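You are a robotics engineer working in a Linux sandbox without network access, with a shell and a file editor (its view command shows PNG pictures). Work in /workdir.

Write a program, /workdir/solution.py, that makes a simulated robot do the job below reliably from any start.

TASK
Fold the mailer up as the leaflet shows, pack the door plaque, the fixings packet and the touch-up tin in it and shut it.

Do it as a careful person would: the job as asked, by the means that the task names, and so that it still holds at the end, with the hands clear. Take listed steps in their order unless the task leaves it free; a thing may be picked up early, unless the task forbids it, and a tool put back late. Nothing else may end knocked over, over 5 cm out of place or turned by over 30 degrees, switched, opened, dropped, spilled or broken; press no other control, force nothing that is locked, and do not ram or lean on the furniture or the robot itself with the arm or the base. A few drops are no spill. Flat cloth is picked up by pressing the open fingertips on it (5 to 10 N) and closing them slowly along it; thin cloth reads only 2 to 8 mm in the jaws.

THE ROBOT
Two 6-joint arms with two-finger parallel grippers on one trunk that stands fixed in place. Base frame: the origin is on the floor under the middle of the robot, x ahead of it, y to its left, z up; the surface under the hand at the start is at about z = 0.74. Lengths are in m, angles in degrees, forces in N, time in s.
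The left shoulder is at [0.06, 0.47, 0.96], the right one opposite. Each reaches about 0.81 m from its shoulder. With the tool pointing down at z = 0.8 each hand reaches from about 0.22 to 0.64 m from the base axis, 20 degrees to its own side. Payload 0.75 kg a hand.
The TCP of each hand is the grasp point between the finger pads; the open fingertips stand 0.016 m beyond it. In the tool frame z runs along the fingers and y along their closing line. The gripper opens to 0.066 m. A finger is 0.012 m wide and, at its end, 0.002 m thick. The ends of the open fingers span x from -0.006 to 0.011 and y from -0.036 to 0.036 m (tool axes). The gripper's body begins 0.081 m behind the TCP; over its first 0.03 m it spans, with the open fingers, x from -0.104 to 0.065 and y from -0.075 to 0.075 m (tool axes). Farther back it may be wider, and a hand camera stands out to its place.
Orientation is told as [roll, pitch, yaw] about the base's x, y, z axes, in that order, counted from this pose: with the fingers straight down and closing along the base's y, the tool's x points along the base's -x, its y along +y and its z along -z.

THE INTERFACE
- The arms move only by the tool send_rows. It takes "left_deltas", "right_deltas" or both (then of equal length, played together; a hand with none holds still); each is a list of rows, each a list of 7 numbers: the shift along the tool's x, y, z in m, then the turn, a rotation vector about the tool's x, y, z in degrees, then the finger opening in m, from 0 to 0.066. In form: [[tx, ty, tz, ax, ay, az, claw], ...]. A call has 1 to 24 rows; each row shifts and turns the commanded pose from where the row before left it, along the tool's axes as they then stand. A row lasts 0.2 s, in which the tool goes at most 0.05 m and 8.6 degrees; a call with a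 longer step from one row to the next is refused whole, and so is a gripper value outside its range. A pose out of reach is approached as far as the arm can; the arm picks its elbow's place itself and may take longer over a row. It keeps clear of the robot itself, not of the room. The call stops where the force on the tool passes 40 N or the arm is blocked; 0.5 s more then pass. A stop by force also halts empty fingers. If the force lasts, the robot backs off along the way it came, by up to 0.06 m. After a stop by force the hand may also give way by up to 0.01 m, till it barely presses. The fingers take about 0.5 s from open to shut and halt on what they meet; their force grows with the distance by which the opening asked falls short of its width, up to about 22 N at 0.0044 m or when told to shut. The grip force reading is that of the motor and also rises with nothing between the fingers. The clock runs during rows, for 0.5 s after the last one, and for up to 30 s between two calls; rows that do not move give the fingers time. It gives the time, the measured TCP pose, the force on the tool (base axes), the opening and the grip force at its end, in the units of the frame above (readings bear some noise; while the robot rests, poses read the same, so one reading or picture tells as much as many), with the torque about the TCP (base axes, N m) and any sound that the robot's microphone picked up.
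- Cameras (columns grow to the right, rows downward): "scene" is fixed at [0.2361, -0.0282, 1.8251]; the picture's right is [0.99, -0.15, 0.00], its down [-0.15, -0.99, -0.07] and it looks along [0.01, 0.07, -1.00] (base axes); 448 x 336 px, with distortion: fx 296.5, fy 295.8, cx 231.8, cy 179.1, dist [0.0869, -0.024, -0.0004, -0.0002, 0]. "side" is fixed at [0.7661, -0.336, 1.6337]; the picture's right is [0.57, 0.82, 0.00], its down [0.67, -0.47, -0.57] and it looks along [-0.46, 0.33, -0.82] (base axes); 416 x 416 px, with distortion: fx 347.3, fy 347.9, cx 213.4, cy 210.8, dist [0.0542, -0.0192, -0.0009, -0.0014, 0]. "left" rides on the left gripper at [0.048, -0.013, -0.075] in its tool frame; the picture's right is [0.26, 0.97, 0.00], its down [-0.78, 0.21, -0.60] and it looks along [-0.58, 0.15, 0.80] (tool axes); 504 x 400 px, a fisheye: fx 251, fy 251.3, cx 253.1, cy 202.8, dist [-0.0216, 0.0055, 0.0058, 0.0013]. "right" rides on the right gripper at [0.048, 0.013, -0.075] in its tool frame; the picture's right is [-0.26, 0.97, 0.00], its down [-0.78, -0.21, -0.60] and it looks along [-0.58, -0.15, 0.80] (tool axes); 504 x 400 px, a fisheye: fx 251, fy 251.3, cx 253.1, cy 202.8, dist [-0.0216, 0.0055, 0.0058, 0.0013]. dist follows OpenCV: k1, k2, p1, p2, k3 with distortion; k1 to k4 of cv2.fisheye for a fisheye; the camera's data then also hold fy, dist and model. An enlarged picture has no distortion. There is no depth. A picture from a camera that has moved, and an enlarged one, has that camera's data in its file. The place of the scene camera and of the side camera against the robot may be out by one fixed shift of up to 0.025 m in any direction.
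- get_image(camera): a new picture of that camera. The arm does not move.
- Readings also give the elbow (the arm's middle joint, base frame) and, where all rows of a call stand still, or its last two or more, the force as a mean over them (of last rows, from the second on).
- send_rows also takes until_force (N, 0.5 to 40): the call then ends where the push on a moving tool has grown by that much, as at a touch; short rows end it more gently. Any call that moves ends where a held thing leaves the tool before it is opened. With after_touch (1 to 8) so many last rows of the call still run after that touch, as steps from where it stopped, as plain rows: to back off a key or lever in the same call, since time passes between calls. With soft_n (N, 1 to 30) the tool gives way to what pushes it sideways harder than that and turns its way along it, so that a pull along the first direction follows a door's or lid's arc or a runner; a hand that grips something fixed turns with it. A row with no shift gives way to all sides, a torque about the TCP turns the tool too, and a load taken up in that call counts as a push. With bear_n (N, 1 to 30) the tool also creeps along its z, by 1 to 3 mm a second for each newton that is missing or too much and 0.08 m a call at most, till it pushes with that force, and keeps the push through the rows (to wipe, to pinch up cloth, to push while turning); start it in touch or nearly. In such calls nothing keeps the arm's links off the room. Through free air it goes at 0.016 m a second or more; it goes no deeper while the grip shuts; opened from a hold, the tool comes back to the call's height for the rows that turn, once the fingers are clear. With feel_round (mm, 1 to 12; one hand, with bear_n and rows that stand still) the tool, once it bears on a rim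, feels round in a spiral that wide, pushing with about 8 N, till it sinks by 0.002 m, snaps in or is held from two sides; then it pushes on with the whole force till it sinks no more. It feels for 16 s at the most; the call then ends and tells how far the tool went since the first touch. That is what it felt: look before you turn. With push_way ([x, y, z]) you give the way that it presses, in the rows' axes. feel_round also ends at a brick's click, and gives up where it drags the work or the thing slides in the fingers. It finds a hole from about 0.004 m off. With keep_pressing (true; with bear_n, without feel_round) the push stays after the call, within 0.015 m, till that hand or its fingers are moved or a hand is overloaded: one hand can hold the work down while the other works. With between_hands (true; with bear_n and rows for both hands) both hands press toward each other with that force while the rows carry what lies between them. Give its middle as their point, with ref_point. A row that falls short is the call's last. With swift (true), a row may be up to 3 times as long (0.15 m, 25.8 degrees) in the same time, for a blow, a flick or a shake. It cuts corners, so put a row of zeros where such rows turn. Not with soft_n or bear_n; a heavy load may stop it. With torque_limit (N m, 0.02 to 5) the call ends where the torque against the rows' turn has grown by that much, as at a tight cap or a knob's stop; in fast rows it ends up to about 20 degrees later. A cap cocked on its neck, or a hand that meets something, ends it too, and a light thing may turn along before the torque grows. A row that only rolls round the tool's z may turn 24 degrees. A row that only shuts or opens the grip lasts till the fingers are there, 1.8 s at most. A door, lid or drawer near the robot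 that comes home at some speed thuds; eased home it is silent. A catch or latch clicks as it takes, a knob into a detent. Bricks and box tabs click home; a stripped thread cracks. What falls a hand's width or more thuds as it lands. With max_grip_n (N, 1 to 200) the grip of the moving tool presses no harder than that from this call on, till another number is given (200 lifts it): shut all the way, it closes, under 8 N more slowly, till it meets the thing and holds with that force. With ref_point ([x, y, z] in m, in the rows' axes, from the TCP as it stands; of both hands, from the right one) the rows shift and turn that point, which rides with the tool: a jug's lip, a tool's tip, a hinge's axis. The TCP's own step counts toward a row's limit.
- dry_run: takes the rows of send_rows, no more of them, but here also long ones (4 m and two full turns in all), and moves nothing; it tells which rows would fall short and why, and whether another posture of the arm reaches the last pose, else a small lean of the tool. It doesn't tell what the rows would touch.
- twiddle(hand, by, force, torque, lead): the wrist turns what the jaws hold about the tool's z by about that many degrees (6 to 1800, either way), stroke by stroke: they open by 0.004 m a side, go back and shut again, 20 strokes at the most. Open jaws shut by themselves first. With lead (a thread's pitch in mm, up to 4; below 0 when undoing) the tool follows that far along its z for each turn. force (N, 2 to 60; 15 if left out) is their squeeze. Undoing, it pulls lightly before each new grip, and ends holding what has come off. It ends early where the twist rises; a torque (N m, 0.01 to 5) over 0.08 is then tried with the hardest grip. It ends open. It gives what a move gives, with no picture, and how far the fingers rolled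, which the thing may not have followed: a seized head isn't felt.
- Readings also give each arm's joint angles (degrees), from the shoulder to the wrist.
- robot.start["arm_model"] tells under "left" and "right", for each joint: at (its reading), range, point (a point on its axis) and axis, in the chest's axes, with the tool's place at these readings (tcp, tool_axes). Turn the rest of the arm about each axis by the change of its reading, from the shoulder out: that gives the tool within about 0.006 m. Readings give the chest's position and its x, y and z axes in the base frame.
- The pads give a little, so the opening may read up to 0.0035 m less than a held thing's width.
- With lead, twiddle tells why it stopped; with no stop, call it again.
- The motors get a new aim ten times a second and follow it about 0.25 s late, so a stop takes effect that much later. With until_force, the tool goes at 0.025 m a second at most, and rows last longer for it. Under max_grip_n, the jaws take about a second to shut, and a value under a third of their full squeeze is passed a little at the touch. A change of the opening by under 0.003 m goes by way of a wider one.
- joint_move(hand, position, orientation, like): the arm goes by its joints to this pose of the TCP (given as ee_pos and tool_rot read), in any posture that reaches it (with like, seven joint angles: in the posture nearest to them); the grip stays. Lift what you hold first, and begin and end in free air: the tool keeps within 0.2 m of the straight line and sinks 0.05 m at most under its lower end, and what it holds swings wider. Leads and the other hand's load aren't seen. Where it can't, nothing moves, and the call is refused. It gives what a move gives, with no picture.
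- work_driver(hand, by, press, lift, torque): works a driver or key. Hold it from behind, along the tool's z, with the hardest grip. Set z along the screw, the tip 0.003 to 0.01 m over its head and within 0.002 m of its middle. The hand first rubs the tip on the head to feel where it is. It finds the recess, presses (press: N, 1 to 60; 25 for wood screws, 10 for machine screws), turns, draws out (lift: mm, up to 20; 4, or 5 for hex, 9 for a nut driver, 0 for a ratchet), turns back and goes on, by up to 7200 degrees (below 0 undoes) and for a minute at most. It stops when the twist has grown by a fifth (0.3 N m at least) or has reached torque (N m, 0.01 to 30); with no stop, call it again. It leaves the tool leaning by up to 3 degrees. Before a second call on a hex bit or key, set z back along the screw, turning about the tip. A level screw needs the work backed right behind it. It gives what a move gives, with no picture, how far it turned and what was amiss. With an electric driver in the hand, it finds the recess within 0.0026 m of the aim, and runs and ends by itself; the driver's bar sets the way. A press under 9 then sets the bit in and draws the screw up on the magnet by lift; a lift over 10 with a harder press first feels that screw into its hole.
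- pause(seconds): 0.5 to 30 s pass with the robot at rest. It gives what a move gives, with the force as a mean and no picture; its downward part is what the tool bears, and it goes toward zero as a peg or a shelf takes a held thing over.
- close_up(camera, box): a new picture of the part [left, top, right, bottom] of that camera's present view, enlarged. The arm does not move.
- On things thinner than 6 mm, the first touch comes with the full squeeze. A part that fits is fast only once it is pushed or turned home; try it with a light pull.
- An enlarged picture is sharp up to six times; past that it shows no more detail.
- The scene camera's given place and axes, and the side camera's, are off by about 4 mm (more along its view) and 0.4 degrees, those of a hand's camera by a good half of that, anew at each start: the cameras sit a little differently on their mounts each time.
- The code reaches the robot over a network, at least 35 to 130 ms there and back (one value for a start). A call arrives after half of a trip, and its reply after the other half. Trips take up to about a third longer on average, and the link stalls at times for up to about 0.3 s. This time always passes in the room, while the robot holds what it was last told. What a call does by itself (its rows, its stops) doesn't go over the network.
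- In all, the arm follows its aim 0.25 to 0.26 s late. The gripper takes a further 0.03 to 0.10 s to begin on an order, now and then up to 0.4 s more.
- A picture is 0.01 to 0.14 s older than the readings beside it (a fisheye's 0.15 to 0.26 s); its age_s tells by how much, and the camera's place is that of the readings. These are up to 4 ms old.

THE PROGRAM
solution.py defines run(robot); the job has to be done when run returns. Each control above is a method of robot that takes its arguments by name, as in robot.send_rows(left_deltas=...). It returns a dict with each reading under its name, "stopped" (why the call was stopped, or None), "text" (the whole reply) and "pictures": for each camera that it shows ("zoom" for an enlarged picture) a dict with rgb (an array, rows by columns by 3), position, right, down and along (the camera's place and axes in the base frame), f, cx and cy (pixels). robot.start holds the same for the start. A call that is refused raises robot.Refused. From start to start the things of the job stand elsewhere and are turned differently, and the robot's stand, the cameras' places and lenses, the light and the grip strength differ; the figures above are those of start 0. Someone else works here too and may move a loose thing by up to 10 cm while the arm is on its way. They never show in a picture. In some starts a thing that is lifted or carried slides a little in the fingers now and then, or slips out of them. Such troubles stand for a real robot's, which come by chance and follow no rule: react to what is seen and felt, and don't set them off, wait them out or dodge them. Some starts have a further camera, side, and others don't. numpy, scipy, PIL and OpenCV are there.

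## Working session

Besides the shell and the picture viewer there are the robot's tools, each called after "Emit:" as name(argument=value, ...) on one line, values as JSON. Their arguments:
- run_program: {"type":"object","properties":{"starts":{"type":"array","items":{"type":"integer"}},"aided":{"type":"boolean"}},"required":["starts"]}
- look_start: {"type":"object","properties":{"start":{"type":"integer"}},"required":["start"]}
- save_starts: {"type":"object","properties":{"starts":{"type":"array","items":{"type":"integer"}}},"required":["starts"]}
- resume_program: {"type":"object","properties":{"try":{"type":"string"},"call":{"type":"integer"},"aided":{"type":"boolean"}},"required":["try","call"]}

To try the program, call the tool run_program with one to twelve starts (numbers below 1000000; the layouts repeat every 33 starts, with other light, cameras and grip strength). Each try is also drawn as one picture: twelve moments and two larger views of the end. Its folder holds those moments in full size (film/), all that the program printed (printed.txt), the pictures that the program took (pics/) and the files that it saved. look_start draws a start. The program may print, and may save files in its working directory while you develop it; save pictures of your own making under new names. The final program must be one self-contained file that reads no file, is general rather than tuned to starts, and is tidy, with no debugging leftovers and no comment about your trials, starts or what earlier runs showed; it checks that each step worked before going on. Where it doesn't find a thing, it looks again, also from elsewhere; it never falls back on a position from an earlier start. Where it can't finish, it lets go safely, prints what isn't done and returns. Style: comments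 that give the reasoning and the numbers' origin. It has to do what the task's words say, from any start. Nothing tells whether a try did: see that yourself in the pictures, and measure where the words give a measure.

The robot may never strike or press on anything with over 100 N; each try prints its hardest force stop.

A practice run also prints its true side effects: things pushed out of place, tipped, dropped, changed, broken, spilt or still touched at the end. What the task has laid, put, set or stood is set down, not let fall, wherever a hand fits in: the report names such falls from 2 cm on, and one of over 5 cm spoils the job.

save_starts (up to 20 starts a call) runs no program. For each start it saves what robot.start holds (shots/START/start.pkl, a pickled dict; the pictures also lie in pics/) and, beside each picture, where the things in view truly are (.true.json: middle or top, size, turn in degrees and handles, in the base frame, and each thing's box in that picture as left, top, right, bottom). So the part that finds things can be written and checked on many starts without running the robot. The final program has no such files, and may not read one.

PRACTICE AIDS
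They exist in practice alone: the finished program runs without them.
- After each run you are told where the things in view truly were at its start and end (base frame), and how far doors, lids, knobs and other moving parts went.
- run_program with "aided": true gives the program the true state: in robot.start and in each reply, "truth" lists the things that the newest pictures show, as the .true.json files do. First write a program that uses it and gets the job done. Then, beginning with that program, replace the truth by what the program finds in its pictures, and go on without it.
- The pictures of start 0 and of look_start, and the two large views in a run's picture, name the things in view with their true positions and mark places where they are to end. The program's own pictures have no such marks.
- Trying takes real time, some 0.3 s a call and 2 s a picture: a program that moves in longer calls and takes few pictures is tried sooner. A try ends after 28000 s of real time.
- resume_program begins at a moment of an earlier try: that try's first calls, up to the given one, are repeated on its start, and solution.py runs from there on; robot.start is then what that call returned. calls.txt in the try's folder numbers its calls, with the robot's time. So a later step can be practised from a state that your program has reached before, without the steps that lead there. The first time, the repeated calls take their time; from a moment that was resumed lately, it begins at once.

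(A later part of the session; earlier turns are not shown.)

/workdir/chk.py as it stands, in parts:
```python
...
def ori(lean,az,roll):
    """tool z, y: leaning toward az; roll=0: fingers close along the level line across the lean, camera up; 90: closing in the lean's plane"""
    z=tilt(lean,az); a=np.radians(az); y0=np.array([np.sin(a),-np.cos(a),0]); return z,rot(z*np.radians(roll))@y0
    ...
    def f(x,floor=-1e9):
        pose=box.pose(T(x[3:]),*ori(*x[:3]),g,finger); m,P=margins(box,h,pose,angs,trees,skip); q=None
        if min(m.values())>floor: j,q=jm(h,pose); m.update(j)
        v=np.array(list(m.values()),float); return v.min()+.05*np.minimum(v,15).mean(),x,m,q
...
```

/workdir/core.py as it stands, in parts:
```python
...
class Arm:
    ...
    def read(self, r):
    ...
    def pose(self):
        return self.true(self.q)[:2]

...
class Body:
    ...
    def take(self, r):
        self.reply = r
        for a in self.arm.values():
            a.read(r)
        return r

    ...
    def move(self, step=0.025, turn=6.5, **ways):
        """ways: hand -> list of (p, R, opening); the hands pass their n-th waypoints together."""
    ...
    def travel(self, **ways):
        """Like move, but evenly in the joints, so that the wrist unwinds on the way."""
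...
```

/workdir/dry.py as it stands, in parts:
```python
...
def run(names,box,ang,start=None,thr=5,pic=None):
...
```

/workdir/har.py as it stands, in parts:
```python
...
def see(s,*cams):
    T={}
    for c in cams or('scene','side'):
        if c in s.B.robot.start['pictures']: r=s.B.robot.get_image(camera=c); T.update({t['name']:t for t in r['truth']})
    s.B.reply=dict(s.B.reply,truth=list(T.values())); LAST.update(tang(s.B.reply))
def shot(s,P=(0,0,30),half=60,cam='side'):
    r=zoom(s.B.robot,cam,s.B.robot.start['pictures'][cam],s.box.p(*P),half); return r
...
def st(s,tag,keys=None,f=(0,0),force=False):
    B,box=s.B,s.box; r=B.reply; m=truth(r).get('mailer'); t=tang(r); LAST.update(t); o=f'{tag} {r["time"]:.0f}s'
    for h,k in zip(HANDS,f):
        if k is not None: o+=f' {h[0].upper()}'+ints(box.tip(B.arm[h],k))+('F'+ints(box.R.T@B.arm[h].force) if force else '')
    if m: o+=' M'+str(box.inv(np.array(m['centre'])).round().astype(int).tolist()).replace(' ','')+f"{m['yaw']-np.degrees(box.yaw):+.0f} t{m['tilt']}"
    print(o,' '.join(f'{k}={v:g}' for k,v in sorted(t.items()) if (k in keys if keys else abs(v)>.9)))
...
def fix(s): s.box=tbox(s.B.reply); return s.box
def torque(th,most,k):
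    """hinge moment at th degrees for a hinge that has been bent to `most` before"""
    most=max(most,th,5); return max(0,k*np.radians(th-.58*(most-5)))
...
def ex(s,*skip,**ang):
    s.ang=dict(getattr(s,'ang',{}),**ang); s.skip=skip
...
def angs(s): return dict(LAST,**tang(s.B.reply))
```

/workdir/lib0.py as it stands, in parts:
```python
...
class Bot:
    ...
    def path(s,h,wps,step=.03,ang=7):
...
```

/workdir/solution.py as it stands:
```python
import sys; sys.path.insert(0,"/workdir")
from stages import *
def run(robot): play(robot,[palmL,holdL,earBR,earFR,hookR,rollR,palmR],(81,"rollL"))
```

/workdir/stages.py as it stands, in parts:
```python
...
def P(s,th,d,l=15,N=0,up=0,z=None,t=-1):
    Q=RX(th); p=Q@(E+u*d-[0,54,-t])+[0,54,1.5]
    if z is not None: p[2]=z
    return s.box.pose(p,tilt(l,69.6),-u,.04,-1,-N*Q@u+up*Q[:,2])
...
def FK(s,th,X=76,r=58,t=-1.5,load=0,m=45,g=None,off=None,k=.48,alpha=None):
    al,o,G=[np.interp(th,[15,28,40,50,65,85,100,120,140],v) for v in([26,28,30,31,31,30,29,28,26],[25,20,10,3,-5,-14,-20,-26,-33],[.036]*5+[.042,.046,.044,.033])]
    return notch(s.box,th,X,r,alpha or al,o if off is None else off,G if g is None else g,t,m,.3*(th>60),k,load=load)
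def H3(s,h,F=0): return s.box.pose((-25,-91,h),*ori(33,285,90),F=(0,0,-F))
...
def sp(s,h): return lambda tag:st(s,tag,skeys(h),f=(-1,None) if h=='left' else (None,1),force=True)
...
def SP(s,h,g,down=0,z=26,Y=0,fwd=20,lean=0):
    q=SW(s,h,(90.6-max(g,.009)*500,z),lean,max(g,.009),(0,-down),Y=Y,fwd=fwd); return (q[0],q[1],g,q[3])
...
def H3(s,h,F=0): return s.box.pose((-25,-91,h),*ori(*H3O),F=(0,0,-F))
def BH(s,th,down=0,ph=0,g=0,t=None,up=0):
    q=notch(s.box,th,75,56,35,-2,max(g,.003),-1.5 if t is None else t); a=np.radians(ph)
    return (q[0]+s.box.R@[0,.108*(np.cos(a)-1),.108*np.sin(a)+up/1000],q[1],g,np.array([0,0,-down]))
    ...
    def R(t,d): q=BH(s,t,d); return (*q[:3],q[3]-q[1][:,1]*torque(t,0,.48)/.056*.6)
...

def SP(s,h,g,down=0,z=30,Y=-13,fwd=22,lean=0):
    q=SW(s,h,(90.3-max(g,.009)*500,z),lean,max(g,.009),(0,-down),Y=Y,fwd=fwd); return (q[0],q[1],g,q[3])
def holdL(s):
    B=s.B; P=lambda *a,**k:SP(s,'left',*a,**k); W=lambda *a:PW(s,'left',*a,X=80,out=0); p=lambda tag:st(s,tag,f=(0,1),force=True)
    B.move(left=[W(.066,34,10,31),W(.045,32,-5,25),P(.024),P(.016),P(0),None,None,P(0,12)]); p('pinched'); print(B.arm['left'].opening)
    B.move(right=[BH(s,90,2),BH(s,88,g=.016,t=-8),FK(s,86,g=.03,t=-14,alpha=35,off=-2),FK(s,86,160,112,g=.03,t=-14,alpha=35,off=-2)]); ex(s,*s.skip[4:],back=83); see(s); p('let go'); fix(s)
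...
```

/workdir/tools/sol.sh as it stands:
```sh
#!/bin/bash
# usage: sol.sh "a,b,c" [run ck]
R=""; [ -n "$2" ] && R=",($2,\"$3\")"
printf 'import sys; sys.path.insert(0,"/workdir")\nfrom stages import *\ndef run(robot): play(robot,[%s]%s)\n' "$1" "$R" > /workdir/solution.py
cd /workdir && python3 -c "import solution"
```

```bash
cd /workdir; sed -i 's/def SP(s,h,g,down=0,z=30,Y=-13,fwd=22,lean=0):/def SP(s,h,g,down=0,z=30,Y=-6,fwd=30,lean=0):/; s/B.move(left=\[W(.066,34,10,31),W(.045,32,-5,25)/B.move(left=[W(.066,34,10,34),W(.045,32,-3,31)/' stages.py; tools/sol.sh palmL,holdL,earBR,earFR,hookR,rollR,palmR 81 rollL
```

```text
(no output)
```

Emit:
resume_program(try="081_start27", call=91, aided=true)

```text
start 27: the program ran to its end; ended at 235 s after 53 calls; force stops 1, the hardest at 46 N; side effects: mailer left side is still touched; mailer left inner is still touched; mailer flap is still touched; picture: runs/082_start27/film.png
truly, at the start (base frame, m): mailer middle [0.324, -0.002, 0.741], turned -87.0 degrees; door plaque middle [0.3, 0.336, 0.748], turned 127.0 degrees; mailer inside top [0.328, -0.002, 0.743], turned -87.0 degrees; fixings packet middle [0.381, -0.291, 0.748], turned 132.0 degrees; touch-up tin middle [0.486, -0.314, 0.748], turned -162.0 degrees; mailer left back ear middle [0.403, 0.116, 0.741], turned to 0.0 degrees (shut 90.0, open 0.0); mailer left lid wing middle [0.49, 0.112, 0.741], turned to 0.0 degrees (shut 90.0, open 0.0); mailer left outer wall middle [0.317, 0.124, 0.741], turned to -0.0 degrees (shut 90.0, open 0.0); mailer left wall top middle [0.316, 0.16, 0.741], turned to 0.0 degrees (shut 90.0, open 0.0); mailer back wall middle [0.41, 0.002, 0.741], turned to -0.0 degrees (shut 90.0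, open 0.0); mailer left inner wall middle [0.314, 0.195, 0.741], turned to 0.0 degrees (shut 90.0, open 0.0); mailer lid middle [0.495, 0.006, 0.741], turned to -0.0 degrees (shut 90.0, open 0.0); mailer left front ear middle [0.233, 0.107, 0.741], turned to -0.0 degrees (shut 90.0, open 0.0); mailer tuck flap middle [0.576, 0.011, 0.741], turned to -0.0 degrees (shut 90.0, open 0.0); mailer front wall middle [0.238, -0.006, 0.741], turned to 0.0 degrees (shut 90.0, open 0.0); mailer right back ear middle [0.414, -0.111, 0.741], turned to 0.0 degrees (shut 90.0, open 0.0)
truly, at the end (base frame, m): mailer middle [0.353, 0.01, 0.742], turned -90.0 degrees; door plaque middle [0.3, 0.336, 0.748], turned 127.0 degrees; mailer inside top [0.357, 0.01, 0.744], turned -90.0 degrees; fixings packet middle [0.396, -0.271, 0.748], turned 123.0 degrees; touch-up tin middle [0.486, -0.314, 0.748], turned -162.0 degrees; mailer left inner wall middle [0.352, 0.097, 0.777], turned to 103.4 degrees (shut 90.0, open 0.0); mailer left outer wall middle [0.352, 0.104, 0.775], turned to 89.7 degrees (shut 90.0, open 0.0); mailer left back ear middle [0.386, 0.1, 0.776], turned to 89.5 degrees (shut 90.0, open 0.0); mailer left wall top middle [0.352, 0.1, 0.808], turned to 76.8 degrees (shut 90.0, open 0.0); mailer right outer wall middle [0.353, -0.083, 0.775], turned to 89.6 degrees (shut 90.0, open 0.0); mailer right back ear middle [0.387, -0.08, 0.776], turned to 89.4 degrees (shut 90.0, open 0.0); mailer right inner wall middle [0.353, -0.076, 0.776], turned to 97.9 degrees (shut 90.0, open 0.0); mailer right wall top middle [0.353, -0.08, 0.808], turned to 81.4 degrees (shut 90.0, open 0.0); mailer left front ear middle [0.319, 0.1, 0.775], turned to 89.5 degrees (shut 90.0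, open 0.0); mailer right front ear middle [0.321, -0.08, 0.775], turned to 89.4 degrees (shut 90.0, open 0.0); mailer right lid wing middle [0.411, -0.096, 0.859], turned to -1.4 degrees (shut 90.0, open 0.0)
truly, parts that move: mailer left back ear turns from 90 (shut) to 0 (open) degrees: 0 at the start, 0 to 162.9 on the way, 89.5 at the end; mailer left lid wing turns from 90 (shut) to 0 (open) degrees: 0 at the start, -1.2 to 0.6 on the way, 0.5 at the end; mailer left outer wall turns from 90 (shut) to 0 (open) degrees: -0 at the start, -0.1 to 90.4 on the way, 89.7 at the end; mailer left wall top turns from 90 (shut) to 0 (open) degrees: 0 at the start, 0 to 82.9 on the way, 76.8 at the end; mailer back wall turns from 90 (shut) to 0 (open) degrees: -0 at the start, -0 to 89 on the way, 84.5 at the end; mailer left inner wall turns from 90 (shut) to 0 (open) degrees: 0 at the start, -0.1 to 109.9 on the way, 103.4 at the end; mailer lid turns from 90 (shut) to 0 (open) degrees: -0 at the start, -0 to 13.1 on the way, 13.1 at the end; mailer left front ear turns from 90 (shut) to 0 (open) degrees: -0 at the start, -33.7 to 142.4 on the way, 89.5 at the end
nched 168s L[-89,-3,32]F[8,9,16] R[69,50,56]F[-2,-3,0] M[0,-13,5]+5 t2 back=87.1 earBL=89.5 earFL=89.5 innerL=106 lid=10.6 outerL=89.8 outerR=2.6 topL=74.2 wingR=-1.4
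0.0086
let go 170s L[-89,-5,30]F[6,5,15] R[157,75,115]F[-7,9,-8] M[0,-14,5]+5 t2 back=86.9 earBL=89.5 earFL=89.5 front=84.9 innerL=105.9 lid=10.7 outerL=89.8 wingR=-1.4
== holdL call 104
behind 179s L[-90,16,29] R[131,72,29] M[-1,-1,4]+0 t1 back=86.3 earBR=0.1 wingR=-1.4
120 183s L[-90,16,29] R[74,27,33] M[-2,-1,4]+0 t1 back=86.1 earBR=120.9 wingR=-1.4
shut 184s L[-90,16,28] R[67,43,29] M[-2,-2,3]+0 t1 back=85.9 earBR=156.1 wingR=-1.5
0.0144
held 187s L[-91,16,28] R[66,44,29] M[-2,-2,3]+0 t1 back=85.7 earBR=156.9 wingR=-1.8
rest 190s L[-91,16,28] R[169,38,79] M[-2,-2,3]+0 t1 back=85.4 earBR=88.2 wingR=-1.4
== earBR call 114
behind 200s L[-89,18,27] R[134,-78,29] M[0,0,3]-0 t1 earFR=-10.5 front=84.9
120 204s L[-90,19,27] R[74,-29,33] M[-2,0,3]-0 t1 earFR=122.5 front=84.8
shut 206s L[-90,19,27] R[64,-46,30] M[-2,0,3]-0 t1 earFR=157.3 front=85.5
0.0154
held 208s L[-91,19,27] R[64,-46,30] M[-2,0,3]-0 t1 earFR=157.5 front=85.6
rest 211s L[-90,19,27] R[171,-41,80] M[-2,0,3]-0 t1 earFR=89.4 front=85.6 lid=13
== earFR call 124
lifted 216s R[242,-26,10]F[1,-6,8] M[-8,-24,17]+1 t9 back=84.7 front=85.6 innerR=0.9 topR=0.7
under 218s R[218,-28,6]F[6,-6,7] M[-9,-24,17]+1 t9 back=84.7 front=85.6 innerR=0.9 outerR=0.7 topR=0.7
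lowered 220s R[213,-26,13]F[8,0,-8] M[-8,-21,4]-0 t1 back=84.5 front=85.6 innerR=8.3 outerR=2.3 topR=8.3
== hookR call 132
130 223s R[88,-28,98]F[8,-5,7] M[-1,-5,3]-2 t1 earBR=88.2 earFR=89.4 innerR=17.1 outerR=78.9 topR=26.7
   >> 224.4 ["right hand out of reach, approached as far as the arm can: row 3 (row 3: the arm can't take that pose from this posture; short by 0.004 m and 2.0 degrees)"]
225 224s R[68,-27,83]F[11,-6,7] M[-1,-5,3]-2 t1 earBR=90.8 earFR=90.8 innerR=19.9 outerR=90.5 topR=44.9
   >> 227.2 ['stopped in row 10 (right hand): the arm was blocked; the commanded pose is now the measured one']
258 227s R[74,-15,27]F[-3,1,3] M[0,-2,1]+1 t0 earBR=89.3 earFR=89.3 innerR=81.7 outerR=89 topR=84.9
== rollR call 137
ready 231s R[87,38,22]F[-17,3,-10] M[6,2,2]+3 t1 earBR=89.5 earFR=89.5 innerR=109.9 outerR=89.9 topR=70.2
   >> 232.8 ['heard: click, click']
(12, 12) 233s R[83,34,9]F[-11,-7,24] M[1,1,2]+0 t0 earBR=89.4 earFR=89.4 innerR=95.9 outerR=89.6 topR=84.2
after 234s R[79,35,34]F[0,1,-8] M[-2,6,2]+1 t0 earBR=89.4 earFR=89.4 innerR=97.9 outerR=89.6 topR=81.4
== palmR call 144
```

```bash
cd /workdir; cat runs/082_start27/printed.txt | cut -c1-200
```

```text
RESUME MISMATCH 0.0012000000000000066
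ready 159s L[-86,40,23]F[18,8,-11] M[-4,5,2]-2 t0 back=88.6 earBL=89.5 earFL=89.5 innerL=109.2 outerL=89.9 topL=69.3
(12, 12) 162s L[-83,32,9]F[0,-19,26] M[-1,0,1]+0 t0 back=88.7 earBL=89.5 earFL=89.5 innerL=109.5 outerL=89.9 topL=69.4
(10, 20) 163s L[-82,34,9]F[6,-10,35] M[-1,0,1]+0 t0 back=88.8 earBL=89.5 earFL=89.5 innerL=108.8 outerL=89.8 topL=70.1
   >> 164.2 ['stopped in row 3 (left hand): the force on the tool passed its limit at 46 N (the readings are from after the stop); the commanded pose is now the measured one']
(10, 25) 164s L[-82,33,10]F[-6,-7,6] M[-1,1,1]+0 t0 back=88 earBL=90 earFL=90 innerL=109.9 outerL=90.4 topL=68.9
after 165s L[-81,35,29]F[2,2,-9] M[-1,0,2]+0 t0 back=88 earBL=89.5 earFL=89.5 innerL=107.4 outerL=89.6 topL=66.8
== palmL call 100
pinched 168s L[-89,-3,32]F[8,9,16] R[69,50,56]F[-2,-3,0] M[0,-13,5]+5 t2 back=87.1 earBL=89.5 earFL=89.5 innerL=106 lid=10.6 outerL=89.8 outerR=2.6 topL=74.2 wingR=-1.4
0.0086
let go 170s L[-89,-5,30]F[6,5,15] R[157,75,115]F[-7,9,-8] M[0,-14,5]+5 t2 back=86.9 earBL=89.5 earFL=89.5 front=84.9 innerL=105.9 lid=10.7 outerL=89.8 wingR=-1.4
== holdL call 104
behind 179s L[-90,16,29] R[131,72,29] M[-1,-1,4]+0 t1 back=86.3 earBR=0.1 wingR=-1.4
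120 183s L[-90,16,29] R[74,27,33] M[-2,-1,4]+0 t1 back=86.1 earBR=120.9 wingR=-1.4
shut 184s L[-90,16,28] R[67,43,29] M[-2,-2,3]+0 t1 back=85.9 earBR=156.1 wingR=-1.5
0.0144
held 187s L[-91,16,28] R[66,44,29] M[-2,-2,3]+0 t1 back=85.7 earBR=156.9 wingR=-1.8
rest 190s L[-91,16,28] R[169,38,79] M[-2,-2,3]+0 t1 back=85.4 earBR=88.2 wingR=-1.4
== earBR call 114
behind 200s L[-89,18,27] R[134,-78,29] M[0,0,3]-0 t1 earFR=-10.5 front=84.9
120 204s L[-90,19,27] R[74,-29,33] M[-2,0,3]-0 t1 earFR=122.5 front=84.8
shut 206s L[-90,19,27] R[64,-46,30] M[-2,0,3]-0 t1 earFR=157.3 front=85.5
0.0154
held 208s L[-91,19,27] R[64,-46,30] M[-2,0,3]-0 t1 earFR=157.5 front=85.6
rest 211s L[-90,19,27] R[171,-41,80] M[-2,0,3]-0 t1 earFR=89.4 front=85.6 lid=13
== earFR call 124
lifted 216s R[242,-26,10]F[1,-6,8] M[-8,-24,17]+1 t9 back=84.7 front=85.6 innerR=0.9 topR=0.7
under 218s R[218,-28,6]F[6,-6,7] M[-9,-24,17]+1 t9 back=84.7 front=85.6 innerR=0.9 outerR=0.7 topR=0.7
lowered 220s R[213,-26,13]F[8,0,-8] M[-8,-21,4]-0 t1 back=84.5 front=85.6 innerR=8.3 outerR=2.3 topR=8.3
== hookR call 132
130 223s R[88,-28,98]F[8,-5,7] M[-1,-5,3]-2 t1 earBR=88.2 earFR=89.4 innerR=17.1 outerR=78.9 topR=26.7
   >> 224.4 ["right hand out of reach, approached as far as the arm can: row 3 (row 3: the arm can't take that pose from this posture; short by 0.004 m and 2.0 degrees)"]
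225 224s R[68,-27,83]F[11,-6,7] M[-1,-5,3]-2 t1 earBR=90.8 earFR=90.8 innerR=19.9 outerR=90.5 topR=44.9
   >> 227.2 ['stopped in row 10 (right hand): the arm was blocked; the commanded pose is now the measured one']
258 227s R[74,-15,27]F[-3,1,3] M[0,-2,1]+1 t0 earBR=89.3 earFR=89.3 innerR=81.7 outerR=89 topR=84.9
== rollR call 137
ready 231s R[87,38,22]F[-17,3,-10] M[6,2,2]+3 t1 earBR=89.5 earFR=89.5 innerR=109.9 outerR=89.9 topR=70.2
   >> 232.8 ['heard: click, click']
(12, 12) 233s R[83,34,9]F[-11,-7,24] M[1,1,2]+0 t0 earBR=89.4 earFR=89.4 innerR=95.9 outerR=89.6 topR=84.2
after 234s R[79,35,34]F[0,1,-8] M[-2,6,2]+1 t0 earBR=89.4 earFR=89.4 innerR=97.9 outerR=89.6 topR=81.4
== palmR call 144
```

```bash
cd /workdir; cat >> stages.py <<'EOF'
def t1(s):
    B=s.B; p=sp(s,'left'); P=lambda *a,**k:SP(s,'left',*a,**k); fix(s)
    B.move(right=[SP(s,'right',.024,z=32),SP(s,'right',.016),SP(s,'right',0),None,None,SP(s,'right',0,12)]); see(s); fix(s); p('R holds')
    y=s.box.tip(B.arm['left'],-1)[1]
    B.move(left=[P(0,0,Y=y),P(.014,Y=y),P(.02,Y=y),P(.04,Y=y),P(.06,Y=y),None,None]); see(s); p('opened')
    B.move(left=[P(.04,Y=y),P(.02,Y=y),P(0,Y=y),None,None,None]); p('pinched')
    B.move(left=[P(.014,Y=y),P(.02,Y=y),P(.04,Y=y),P(.06,Y=y),None,None]); see(s); p('opened')
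    B.move(left=[P(.04,Y=y),P(.02,Y=y),P(0,Y=y),None,None,None]); p('pinched')
    for i in range(3):
        B.move(left=[P(0,20,Y=y,lean=7),None]); p('out')
        B.move(left=[P(0,20,Y=y,lean=-7),None]); p('in')
EOF
tools/sol.sh t1 82 palmR
```

```text
(no output)
```

Emit:
resume_program(try="082_start27", call=144, aided=true)

```text
start 27: the program ran to its end; ended at 258 s after 17 calls; force stops 1, the hardest at 46 N; side effects: mailer right side is still touched; mailer right inner is still touched; mailer left side is still touched; mailer left inner is still touched; picture: runs/083_start27/film.png
truly, at the start (base frame, m): mailer middle [0.324, -0.002, 0.741], turned -87.0 degrees; door plaque middle [0.3, 0.336, 0.748], turned 127.0 degrees; mailer inside top [0.328, -0.002, 0.743], turned -87.0 degrees; fixings packet middle [0.381, -0.291, 0.748], turned 132.0 degrees; touch-up tin middle [0.486, -0.314, 0.748], turned -162.0 degrees; mailer left back ear middle [0.403, 0.116, 0.741], turned to 0.0 degrees (shut 90.0, open 0.0); mailer left lid wing middle [0.49, 0.112, 0.741], turned to 0.0 degrees (shut 90.0, open 0.0); mailer left outer wall middle [0.317, 0.124, 0.741], turned to -0.0 degrees (shut 90.0, open 0.0); mailer left wall top middle [0.316, 0.16, 0.741], turned to 0.0 degrees (shut 90.0, open 0.0); mailer back wall middle [0.41, 0.002, 0.741], turned to -0.0 degrees (shut 90.0, open 0.0); mailer left inner wall middle [0.314, 0.195, 0.741], turned to 0.0 degrees (shut 90.0, open 0.0); mailer lid middle [0.495, 0.006, 0.741], turned to -0.0 degrees (shut 90.0, open 0.0); mailer left front ear middle [0.233, 0.107, 0.741], turned to -0.0 degrees (shut 90.0, open 0.0); mailer tuck flap middle [0.576, 0.011,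 0.741], turned to -0.0 degrees (shut 90.0, open 0.0); mailer front wall middle [0.238, -0.006, 0.741], turned to 0.0 degrees (shut 90.0, open 0.0); mailer right back ear middle [0.414, -0.111, 0.741], turned to 0.0 degrees (shut 90.0, open 0.0)
truly, at the end (base frame, m): mailer middle [0.349, 0.01, 0.741], turned -87.0 degrees; door plaque middle [0.3, 0.336, 0.748], turned 127.0 degrees; fixings packet middle [0.396, -0.271, 0.748], turned 123.0 degrees; touch-up tin middle [0.486, -0.314, 0.748], turned -162.0 degrees; mailer left inner wall middle [0.345, 0.096, 0.775], turned to 97.8 degrees (shut 90.0, open 0.0); mailer left outer wall middle [0.345, 0.103, 0.774], turned to 90.4 degrees (shut 90.0, open 0.0); mailer right wall top middle [0.353, -0.08, 0.807], turned to 79.9 degrees (shut 90.0, open 0.0); mailer left back ear middle [0.379, 0.101, 0.775], turned to 90.0 degrees (shut 90.0, open 0.0); mailer right inner wall middle [0.353, -0.077, 0.776], turned to 100.4 degrees (shut 90.0, open 0.0); mailer right outer wall middle [0.353, -0.084, 0.774], turned to 89.7 degrees (shut 90.0, open 0.0); mailer right front ear middle [0.32, -0.082, 0.774], turned to 89.5 degrees (shut 90.0, open 0.0); mailer left wall top middle [0.345, 0.099, 0.807], turned to 82.7 degrees (shut 90.0, open 0.0); mailer left front ear middle [0.312, 0.098, 0.774], turned to 90.0 degrees (shut 90.0, open 0.0); mailer right back ear middle [0.387, -0.079, 0.775], turned to 89.4 degrees (shut 90.0, open 0.0); mailer left lid wing middle [0.405, 0.118, 0.858], turned to 0.5 degrees (shut 90.0, open 0.0); mailer right lid wing middle [0.415, -0.093, 0.858], turned to -1.2 degrees (shut 90.0, open 0.0)
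truly, parts that move: mailer left back ear turns from 90 (shut) to 0 (open) degrees: 0 at the start, 0 to 90 on the way, 90 at the end; mailer left lid wing turns from 90 (shut) to 0 (open) degrees: 0 at the start, 0 to 0.6 on the way, 0.5 at the end; mailer left outer wall turns from 90 (shut) to 0 (open) degrees: -0 at the start, -0 to 90.4 on the way, 90.4 at the end; mailer left wall top turns from 90 (shut) to 0 (open) degrees: 0 at the start, 0 to 82.7 on the way, 82.7 at the end; mailer back wall turns from 90 (shut) to 0 (open) degrees: -0 at the start, -0 to 88.8 on the way, 82.8 at the end; mailer left inner wall turns from 90 (shut) to 0 (open) degrees: 0 at the start, 0 to 109.9 on the way, 97.8 at the end; mailer lid turns from 90 (shut) to 0 (open) degrees: -0 at the start, -0 to 13.7 on the way, 13.7 at the end; mailer left front ear turns from 90 (shut) to 0 (open) degrees: -0 at the start, -0 to 90 on the way, 90 at the end
RESUME MISMATCH 0.008500000000000063
R holds 239s L[-84,17,26]F[4,1,0] M[-1,0,2]+0 t0 back=83.2 earFL=89.5 innerL=103.7 outerL=89.7 topL=76.6
opened 241s L[-59,16,29]F[-4,-3,5] M[-1,-1,3]+0 t1 back=83 earFL=89.5 innerL=103.6 outerL=89.7 topL=75.5
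pinched 244s L[-85,16,29]F[1,-1,6] M[-1,-1,3]+0 t1 back=83 earFL=89.5 innerL=104.6 outerL=90 topL=75.6
opened 246s L[-58,16,29]F[-3,-3,3] M[0,-2,2]+0 t1 back=82.9 earFL=89.5 innerL=104.2 outerL=89.7 topL=74.9
pinched 248s L[-84,17,29]F[0,-1,3] M[0,-2,2]+0 t0 back=82.9 earFL=89.5 innerL=104.5 outerL=90 topL=75.7
out 251s L[-84,16,27]F[17,7,27] M[0,-2,1]+1 t0 back=82.8 earFL=89.5 innerL=104.4 outerL=89.7 topL=75.9
   >> 252.0 ['heard: click, click']
in 252s L[-84,16,25]F[-7,0,19] M[0,-2,1]+1 t0 back=82.8 earFL=90 innerL=99.2 outerL=90.4 topL=81.1
out 253s L[-84,15,25]F[23,13,6] M[0,-2,1]+1 t0 back=82.8 earFL=89.4 innerL=99.2 outerL=89.6 topL=81.1
in 255s L[-85,14,23]F[-7,-3,19] M[-1,-3,1]+1 t0 back=82.8 earFL=90 innerL=98.4 outerL=90.4 topL=82
out 256s L[-85,13,23]F[24,11,5] M[-1,-3,1]+1 t0 back=82.8 earFL=89.4 innerL=98.4 outerL=89.6 topL=82
in 258s L[-86,12,21]F[-8,-4,18] M[-1,-4,1]+2 t0 back=82.8 earFL=90 innerL=97.8 outerL=90.4 topL=82.6
== t1 call 161
```

```bash
cd /workdir; python3 - <<'EOF'
import re
src=open('stages.py').read()
src=src[:src.index('def t1(s):')]
src+='''
def click(s,h):
    B=s.B; p=sp(s,h); P=lambda *a,**k:SP(s,h,*a,**k); mv=lambda W,**k:B.move(**{h:W},**k)
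    mv([P(.016,z=32,Y=-12,fwd=24),P(.014,Y=-8),P(0,Y=-8),None,None,P(0,10,Y=-8)]); p('pinched'); print(B.arm[h].opening)
    if h=='left': B.move(right=[BH(s,90,2),BH(s,88,g=.016,t=-8),FK(s,86,g=.03,t=-14,alpha=35,off=-2),FK(s,86,160,112,g=.03,t=-14,alpha=35,off=-2)]); ex(s,*s.skip[4:],back=83); see(s); p('let go'); fix(s)
    y=s.box.tip(B.arm[h])[1]
    for i in range(4):
        mv([P(0,20,Y=y,lean=7),P(0,20,Y=y,lean=-7),None]); p('rocked')
        if 'click' in B.reply['text']: break
    mv([P(0,4,Y=y),P(.02,Y=y),None]); see(s); p('open'); fix(s)
    if h=='left': mv([P(.016),P(0),None,None,P(0,12)]); p('holds')
    else: mv([P(.03,z=100,Y=-30)])
def clickL(s): click(s,'left')
def clickR(s): click(s,'right')
XH=np.array([1.,0,0])
def LID(b,lam):
    a=np.radians([b,b+lam]); return np.array([0,54+65*np.cos(a[0]),1.5+65*np.sin(a[0])]),np.array([0,np.cos(a[1]),np.sin(a[1])]),np.array([0,-np.sin(a[1]),np.cos(a[1])])
TFA=[40,-1]
def TF(s,lam,tau,g=0,lead=0,back=0,b=83,load=0):
    """fork on the tuck's right corner"""
    O,E2,E3=LID(b,lam); _,T2,T3=LID(b,lam+tau); _,H2,H3=LID(b,lam+tau+lead); a=np.radians(TFA[0]); ax=np.cos(a)*H2+np.sin(a)*XH
    return s.box.pose(O+104.7*E2+12*T2+35*XH+back*ax,-ax,TFA[1]*H3,g,0,-load*E3)
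def tuck1(s):
    B=s.B; fix(s); p=lambda tag:st(s,tag,('back','lid','tuck'),force=True); l0,b=angs(s)['lid'],angs(s)['back']; A=lambda *a,**k:TF(s,*a,b=b,**k); ex(s,lid=l0,back=b)
    B.travel(right=[A(l0,0,.05,back=110),A(l0,0,.05,back=70)]); ex(s,'tuck','lid'); B.move(right=[A(l0,0,.05),A(l0,0,.02),A(l0,0),None,None],free=True); p('pinched'); ex(s,*s.skip,lid=-38,tuck=100)
    B.move(right=[A(l0+(-38-l0)*u,100*u,lead=8*min(1,3*u),load=4*u) for u in np.linspace(.1,1,10)]+[None]*8); see(s); p('bent'); shot(s,(0,80,120),120)
    B.move(right=[A(-30,78,lead=4,load=2),A(-20,55),A(-20,55,.04),None,A(-20,55,.04,back=80)]); ex(s,lid=-20,tuck=55); see(s); p('rest'); fix(s)
def unholdL(s):
    P=lambda *a,**k:SP(s,'left',*a,**k); s.B.move(left=[P(0,0),P(.025),None,P(.025,z=100,Y=-30)]); see(s); st(s,'free'); fix(s)
WFA=[15,1]
def WING(b,lam,h,om):
    O,E2,E3=LID(b,lam); a=np.radians(om); E1=SG[h]*XH; return O+82*E1,E2,np.cos(a)*E1+np.sin(a)*E3,np.cos(a)*E3-np.sin(a)*E1
def WF(s,h,lam,om,g=0,lead=0,back=0,b=83):
    O,E2,W2,_=WING(b,lam,h,om); _,_,H2,H3=WING(b,lam,h,om+lead); a=np.radians(WFA[0]); ax=np.cos(a)*H2+np.sin(a)*E2
    return s.box.pose(O+55*E2+15*W2+back*ax,-ax,-WFA[1]*SG[h]*H3,g)
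KW=('back','lid','tuck','wingL','wingR')
def both(f): return {h:f(h) for h in HANDS}
def wings1(s):
    B=s.B; fix(s); p=lambda tag:st(s,tag,KW); l0,b=angs(s)['lid'],angs(s)['back']; A=lambda *a,**k:WF(s,*a,b=b,**k)
    B.travel(**both(lambda h:[A(h,l0,0,.05,back=110)])); ex(s,'wingL','wingR'); B.move(**both(lambda h:[A(h,l0,0,.05,back=50),A(h,l0,0,.05),A(h,l0,0,.02),A(h,l0,0,.005),None]),free=True); p('forked')
    B.move(**both(lambda h:[A(h,l0,o,.005,lead=min(o,10)) for o in(5,15,25,35,45,55,62)]+[None]*6)); see(s); p('bent')
    B.move(**both(lambda h:[A(h,l0,48,.005,lead=5),A(h,l0,33,.005),A(h,l0,33,.04),A(h,l0,33,.04,back=70)])); ex(s,wingL=33,wingR=33); see(s); p('rest'); fix(s)
WPO=[60,10,0]
def WP(s,h,lam,om,off=0,b=83,load=0):
    O,E2,W2,W3=WING(b,lam,h,om); z,y=ori(WPO[0],90-SG[h]*(90-WPO[1]),SG[h]*WPO[2])
    return s.box.pose(O+66*E2+42*W2-(3+off)*W3,z,y,0,0,load*W3*torque(om,0,.26)/.042)
def wings2(s):
    B=s.B; fix(s); p=lambda tag:st(s,tag,KW); l0,b=angs(s)['lid'],angs(s)['back']; A=lambda *a,**k:WP(s,*a,b=b,**k); w0={h:angs(s)['wing'+h[0].upper()] for h in HANDS}
    B.move(**both(lambda h:[A(h,l0,-5,25),A(h,l0,w0[h],12)]),free=True); p('behind'); ex(s,'wingL','wingR')
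    B.move(**both(lambda h:[A(h,l0,o,load=u) for o,u in zip(np.linspace(w0[h],94,9),np.linspace(0,1,9))]+[None]*2)); p('in'); ex(s,*s.skip,lid=15)
    B.move(**both(lambda h:[A(h,l,94,load=1) for l in np.linspace(l0,20,8)[1:]])); p(20); ex(s,*s.skip,lid=50)
    B.move(**both(lambda h:[A(h,l,94,load=1) for l in np.linspace(20,52,8)[1:]]+[None]*4)); see(s); p(52); shot(s,(0,0,70),110)
    B.move(**both(lambda h:[A(h,52,90,0),A(h,52,90,25),A(h,45,90,60)])); see(s); p('rest'); fix(s); ex(s,wingL=90,wingR=90,lid=45)
TPO=[45,255,0]; BSO=[60,25,0]
def TP(s,lam,tau,off=0,a=42,b=83,load=0):
    O,E2,E3=LID(b,lam); _,T2,T3=LID(b,lam+tau); c=O+104.7*E2+a*T2
    return s.box.pose(c-(3+off)*T3,*ori(*TPO),0,0,load*T3*torque(tau,100,.42)/a*1000)
def BS(s,off=0,b=83,z=52,F=0): return s.box.pose((0,54+z/np.tan(np.radians(b))+3+off,z),*ori(*BSO),0,0,(0,-F,0))
def tuck2(s):
    B=s.B; fix(s); p=lambda tag:st(s,tag,KW+('front',),force=True); l0,b,t0=[angs(s)[k] for k in('lid','back','tuck')]; A=lambda *a,**k:TP(s,*a,b=b,**k)
    B.travel(left=[A(l0,t0,50),A(l0,t0,20)],right=[BS(s,40,z=110),BS(s,15)]); ex(s,'tuck','back'); B.move(left=[A(l0,t0,6)],right=[BS(s,1)],free=True); p('ready'); ex(s,*s.skip,lid=60)
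    T=[(l0,t0,0,0),(l0+2,t0+10,1,0),(54,78,1,1),(56,88,1,3),(58,98,1,5),(61,104,1,6)]
    B.move(left=[A(l,t,load=u) for l,t,u,f in T]+[None],right=[BS(s,F=f) for l,t,u,f in T]+[None]); see(s); p('bent'); shot(s,(0,0,70),110); ex(s,*s.skip,lid=70)
    B.move(left=[A(l,104,load=1) for l in(64,67,70,73,76)]+[None]); see(s); p('entered'); shot(s,(0,0,70),110)
    B.move(left=[A(77,97,load=.5),A(77,90,10),A(70,80,30)],right=[BS(s,F=3),BS(s,3),BS(s,30,z=80)]); see(s); p('free'); fix(s); ex(s,'lid',lid=75,tuck=95)
def LP(s,lam,off=0,F=0,b=83):
    O,E2,E3=LID(b,lam); return s.box.pose(O+85*E2-(3+off)*E3,*ori(20,215,0),0,0,(0,0,-F))
def press(s):
    B=s.B; fix(s); p=lambda tag:st(s,tag,KW+('front',),force=True); l0,b=[angs(s)[k] for k in('lid','back')]; A=lambda *a,**k:LP(s,*a,b=b,**k)
    B.move(left=[A(l0-25,20),A(l0,20),A(l0,5)],free=True); B.move(left=[A(l,F=f) for l,f in zip(np.linspace(l0,99,7),np.linspace(2,9,7))]+[None]*5); see(s); p('pressed')
    B.take(B.robot.pause(seconds=3)); B.move(left=[A(97),A(90,10),A(85,60)]); see(s); p('free'); B.take(B.robot.pause(seconds=10)); see(s); p('later'); shot(s,(0,0,50),110)
'''
open('stages.py','w').write(src)
EOF
cat > /tmp/d9.py <<'EOF'
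import sys; sys.path.insert(0,'/workdir')
from dry import *
A=dict(back=83,front=84,lid=12,earFL=90,earFR=90,earBL=90,earBR=90,outerL=90,outerR=90,topL=82,topR=82,innerL=98,innerR=98,wingL=0,wingR=0,tuck=0)
for code in sys.argv[2:] or ['']:
    print('--',code); bx=[.35,0,-90]; exec(code,dict(vars(stages),bx=bx))
    try: run(sys.argv[1],Box(bx[0],bx[1],np.radians(bx[2])),A,lambda s:dict(left=stages.SP(s,'left',0),right=stages.SP(s,'right',.03,z=100,Y=-30)))
    except Trouble as e: print(e)
EOF
python3 /tmp/d9.py tuck1,unholdL,wings1,wings2,tuck2,press "" "TFA[1]=1"
```

```text
-- 
the right hand cannot reach [ 0.46 -0.05  0.91] [ 47.  26. 108. 182.  16. -66.]
-- TFA[1]=1
the right hand cannot reach [ 0.44 -0.04  0.92] [  47.   22.  105.  139.    4. -197.]
```

```bash
cd /workdir; sed -i 's/^TFA=\[40,-1\]/TFA=[5,-1]/; s/12\*T2+35\*XH/12*T2+45*XH/; s/^WFA=\[15,1\]/WFA=[3,1]/' stages.py; python3 /tmp/d9.py tuck1,unholdL,wings1,wings2,tuck2,press "" "TFA[1]=1;WFA[1]=-1"
```

```text
-- 
tuck1:282 n=14 Rforce=-26@11 Rtuck=0@5
the right hand cannot reach [ 0.44 -0.05  0.92] [ 59.  29.  86. -48.  46. 175.]
-- TFA[1]=1;WFA[1]=-1
tuck1:282 n=19 Rforce=-31@16 Rtuck=3@8
tuck1:283 n=21 Rforce=-7@0
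tuck1:284 n=12 Rforce=-2@5
unholdL:286 n=6 LouterL=0@0 LtopL=0@0 LinnerL=0@0 LearFL=0@0 Lfront=4@1
the left hand cannot reach [0.42 0.1  0.87] [  46.   25.  125.  183.   37. -163.]
```

```bash
cd /workdir; cat >> stages.py <<'EOF'
TFA=[85,-1]
def TF(s,lam,tau,g=.02,lead=0,back=0,b=83,load=0):
    """fork on the tuck's right edge"""
    O,E2,E3=LID(b,lam); _,T2,T3=LID(b,lam+tau); _,H2,H3=LID(b,lam+tau+lead); a=np.radians(TFA[0]); ax=np.cos(a)*np.array([0,0,1.])+np.sin(a)*XH
    return s.box.pose(O+104.7*E2+24*T2+58*XH+back*ax,-ax,TFA[1]*H3,g,0,-load*E3)
def tuck1(s):
    B=s.B; fix(s); p=lambda tag:st(s,tag,('back','lid','tuck'),force=True); l0,b=angs(s)['lid'],angs(s)['back']; A=lambda *a,**k:TF(s,*a,b=b,**k); ex(s,lid=l0,back=b)
    B.travel(right=[A(l0,0,.05,back=90)]); ex(s,'tuck','lid'); B.move(right=[A(l0,0,.05),A(l0,0,.018),A(l0,0,lead=25),None],free=True); p('forked'); ex(s,*s.skip,lid=-38,tuck=100)
    B.move(right=[A(l0+(-38-l0)*u,100*u,lead=42,load=4*u) for u in np.linspace(.1,1,10)]+[None]*8); see(s); p('bent'); shot(s,(0,80,120),120)
    B.move(right=[A(-30,78,lead=36,load=2),A(-20,55,lead=20),A(-20,55,.04),A(-20,55,.04,back=80)]); ex(s,lid=-20,tuck=55); see(s); p('rest'); fix(s)
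def wing(s,h):
    B=s.B; fix(s); p=lambda tag:st(s,tag,KW); l0,b=angs(s)['lid'],angs(s)['back']; A=lambda *a,**k:WP(s,h,*a,b=b,**k); mv=lambda W,**k:B.move(**{h:W},**k); n='wing'+h[0].upper()
    q=A(l0,0,30); B.travel(**{h:[(q[0]+s.box.R@[SG[h]*.07,0,.01],*q[1:3])]}); mv([q,A(l0,0,12)],free=True); p('behind'); ex(s,n)
    mv([A(l0+d,o,load=.7) for o,d in((0,2),(10,5),(20,8),(30,10),(40,11),(50,11),(60,10),(70,9),(78,8))]+[None]*4); see(s); p('bent')
    mv([A(l0+7,55),A(l0+5,35,5),A(l0+5,30,40)]); ex(s,**{n:40,'lid':l0+6}); see(s); p('rest'); fix(s)
def wingR(s): wing(s,'right')
def wingL(s): wing(s,'left')
def hold(s,h,Y=-6):
    B=s.B; fix(s); P=lambda *a,**k:SP(s,h,*a,**k)
    B.travel(**{h:[s.box.pose((SG[h]*190,-20,130),*ori(30,90-SG[h]*130,0),.03),P(.03,z=100,Y=-45)]}); B.move(**{h:[P(.03,Y=Y),P(.016,Y=Y),P(0,Y=Y),None,None,P(0,12,Y=Y)]}); st(s,'holds')
def unhold(s,h):
    P=lambda *a,**k:SP(s,h,*a,**k); y=s.box.tip(s.B.arm[h])[1] if not getattr(s,'dry',0) else -6; s.B.move(**{h:[P(0,0,Y=y),P(.025,Y=y),None,P(.025,z=100,Y=-45)]}); see(s); st(s,'free'); fix(s)
def holdR(s): hold(s,'right')
def unholdL(s): unhold(s,'left')
def unholdR(s): unhold(s,'right')
def wings2(s):
    B=s.B; fix(s); p=lambda tag:st(s,tag,KW); l0,b=angs(s)['lid'],angs(s)['back']; A=lambda *a,**k:WP(s,*a,b=b,**k); w0={h:angs(s)['wing'+h[0].upper()] for h in HANDS}
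    B.travel(**both(lambda h:[A(h,l0,w0[h],50)])); B.move(**both(lambda h:[A(h,l0,w0[h],10)]),free=True); p('behind'); ex(s,'wingL','wingR')
    B.move(**both(lambda h:[A(h,l0,o,load=u) for o,u in zip(np.linspace(w0[h],94,9),np.linspace(0,1,9))]+[None]*2)); p('in'); ex(s,*s.skip,lid=15)
    B.move(**both(lambda h:[A(h,l,94,load=1) for l in np.linspace(l0,20,8)[1:]])); p(20); ex(s,*s.skip,lid=50)
    B.move(**both(lambda h:[A(h,l,94,load=1) for l in np.linspace(20,52,8)[1:]]+[None]*4)); see(s); p(52); shot(s,(0,0,70),110)
    B.move(**both(lambda h:[A(h,52,90,0),A(h,52,90,25),A(h,45,90,60)])); see(s); p('rest'); fix(s); ex(s,wingL=90,wingR=90,lid=45)
EOF
python3 /tmp/d9.py tuck1,wingR,holdR,unholdL,wingL,unholdR,wings2,tuck2,press "" "TFA[1]=1;WPO[2]=180"
```

```text
-- 
tuck1:337 n=21 RwingR=0@12 Rforce=4@12
tuck1:338 n=17 RwingR=0@0
wing:341 n=4 RwingR=0@3
hold:348 n=12 RouterR=0@5 RtopR=0@5 RinnerR=0@5 RearFR=0@5 Rforce=3@11 Rfront=4@5
unhold:350 n=7 LouterL=0@0 LtopL=0@0 LinnerL=0@0 LearFL=0@0 Lfront=4@1
wing:341 n=28 LwingL=0@12
wing:341 n=4 LwingL=2@3
unhold:350 n=10 RouterR=0@0 RtopR=0@0 RinnerR=0@0 RearFR=0@0 Rfront=4@0
wings2:356 n=28 RwingR=0@9
tuck2:318 n=33 Rforce=-16@29 Ltuck=0@13 Llid=3@15
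tuck2:318 n=1 Rforce=-3@0 Rlid=0@0
tuck2:320 n=7 Rforce=-8@5 Lstand=-5@5 Rlid=0@0
tuck2:321 n=6 Lstand=-19@4 Lfront=5@4
tuck2:322 n=6 Lstand=-27@3 Rforce=-10@5 Rlid=0@0 Lfront=4@0
press:327 n=11 Lforce=1@7
press:327 n=12 Ltuck=0@2
press:328 n=7 Ltuck=0@0
-- TFA[1]=1;WPO[2]=180
tuck1:336 n=10 Rroll=-2@8
the right hand cannot reach [ 0.4  -0.07  0.94] [  30.   31.  110.  111.   67. -179.]
```

```bash
cd /workdir; python3 - <<'EOF'
s=open('stages.py').read()
s=s.replace("TPO=[45,255,0]; BSO=[60,25,0]","TPO=[33,245,90]; BSO=[68,20,0]").replace("def BS(s,off=0,b=83,z=52,F=0): return s.box.pose((0,","def BS(s,off=0,b=83,z=52,F=0,X=10): return s.box.pose((X,")
s=s.replace("B.travel(left=[A(l0,t0,50),A(l0,t0,20)],right=[BS(s,40,z=110),BS(s,15)]); ex(s,'tuck','back'); B.move(left=[A(l0,t0,6)],right=[BS(s,1)],free=True)","B.travel(left=[s.box.pose((-110,-50,200),*ori(33,215,45)),A(l0,t0,40)],right=[BS(s,25,z=90,X=120)]); ex(s,'tuck','back'); B.move(left=[None,A(l0,t0,6)],right=[BS(s,15),BS(s,1)],free=True)")
s=s.replace("q=A(l0,0,30); B.travel(**{h:[(q[0]+s.box.R@[SG[h]*.07,0,.01],*q[1:3])]})","q=A(l0,0,30); B.travel(**{h:[s.box.pose((SG[h]*190,0,140),*ori(45,90-SG[h]*85,0)),(q[0]+s.box.R@[SG[h]*.07,0,.01],*q[1:3])]})")
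s=s.replace("B.travel(**both(lambda h:[A(h,l0,w0[h],50)]))","B.travel(**both(lambda h:[s.box.pose((SG[h]*190,0,140),*ori(45,90-SG[h]*85,0)),A(h,l0,w0[h],40)]))")
open('stages.py','w').write(s)
EOF
python3 /tmp/d9.py tuck1,wingR,holdR,unholdL,wingL,unholdR,wings2,tuck2,press "" "TPO[2]=-90" | grep -v hold;  tools/sol.sh clickL,earBR,earFR,hookR,rollR,clickR,tuck1,wingR,holdR,unholdL,wingL,unholdR 81 rollL
```

```text
-- 
tuck1:337 n=21 RwingR=0@12 Rforce=4@12
tuck1:338 n=17 RwingR=0@0
wing:341 n=4 RwingR=0@3
wing:341 n=4 LwingL=2@3
tuck2:318 n=19 Rforce=5@12
tuck2:318 n=7 Rlid=0@6 Rforce=0@4 RwingR=4@6 RearBR=4@6
tuck2:320 n=7 Rforce=-4@5 Rlid=0@0 RwingR=3@0 RearBR=3@0
tuck2:321 n=6 Lstand=-13@4
tuck2:322 n=6 Lstand=-14@1 Rforce=-3@5 Rlid=0@0 RwingR=3@0 RearBR=3@0
press:327 n=14 Lforce=1@10
press:327 n=12 Ltuck=0@2
press:328 n=7 Ltuck=0@0
-- TPO[2]=-90
tuck1:337 n=21 RwingR=0@12 Rforce=4@12
tuck1:338 n=17 RwingR=0@0
wing:341 n=4 RwingR=0@3
wing:341 n=4 LwingL=2@3
tuck2:318 n=38 Rforce=5@12
tuck2:318 n=7 Rlid=0@6 Rforce=0@4 RwingR=4@6 RearBR=4@6
tuck2:320 n=7 Rforce=-4@5 Rlid=0@0 RwingR=3@0 RearBR=3@0
tuck2:321 n=6 Lstand=-10@4 Lroll=1@4
tuck2:322 n=6 Lstand=-14@1 Rforce=-3@5 Lroll=-2@3 Rlid=0@0 RwingR=3@0 RearBR=3@0
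press:327 n=22 Lforce=1@18
press:327 n=12 Ltuck=0@2
press:328 n=7 Ltuck=0@0
```

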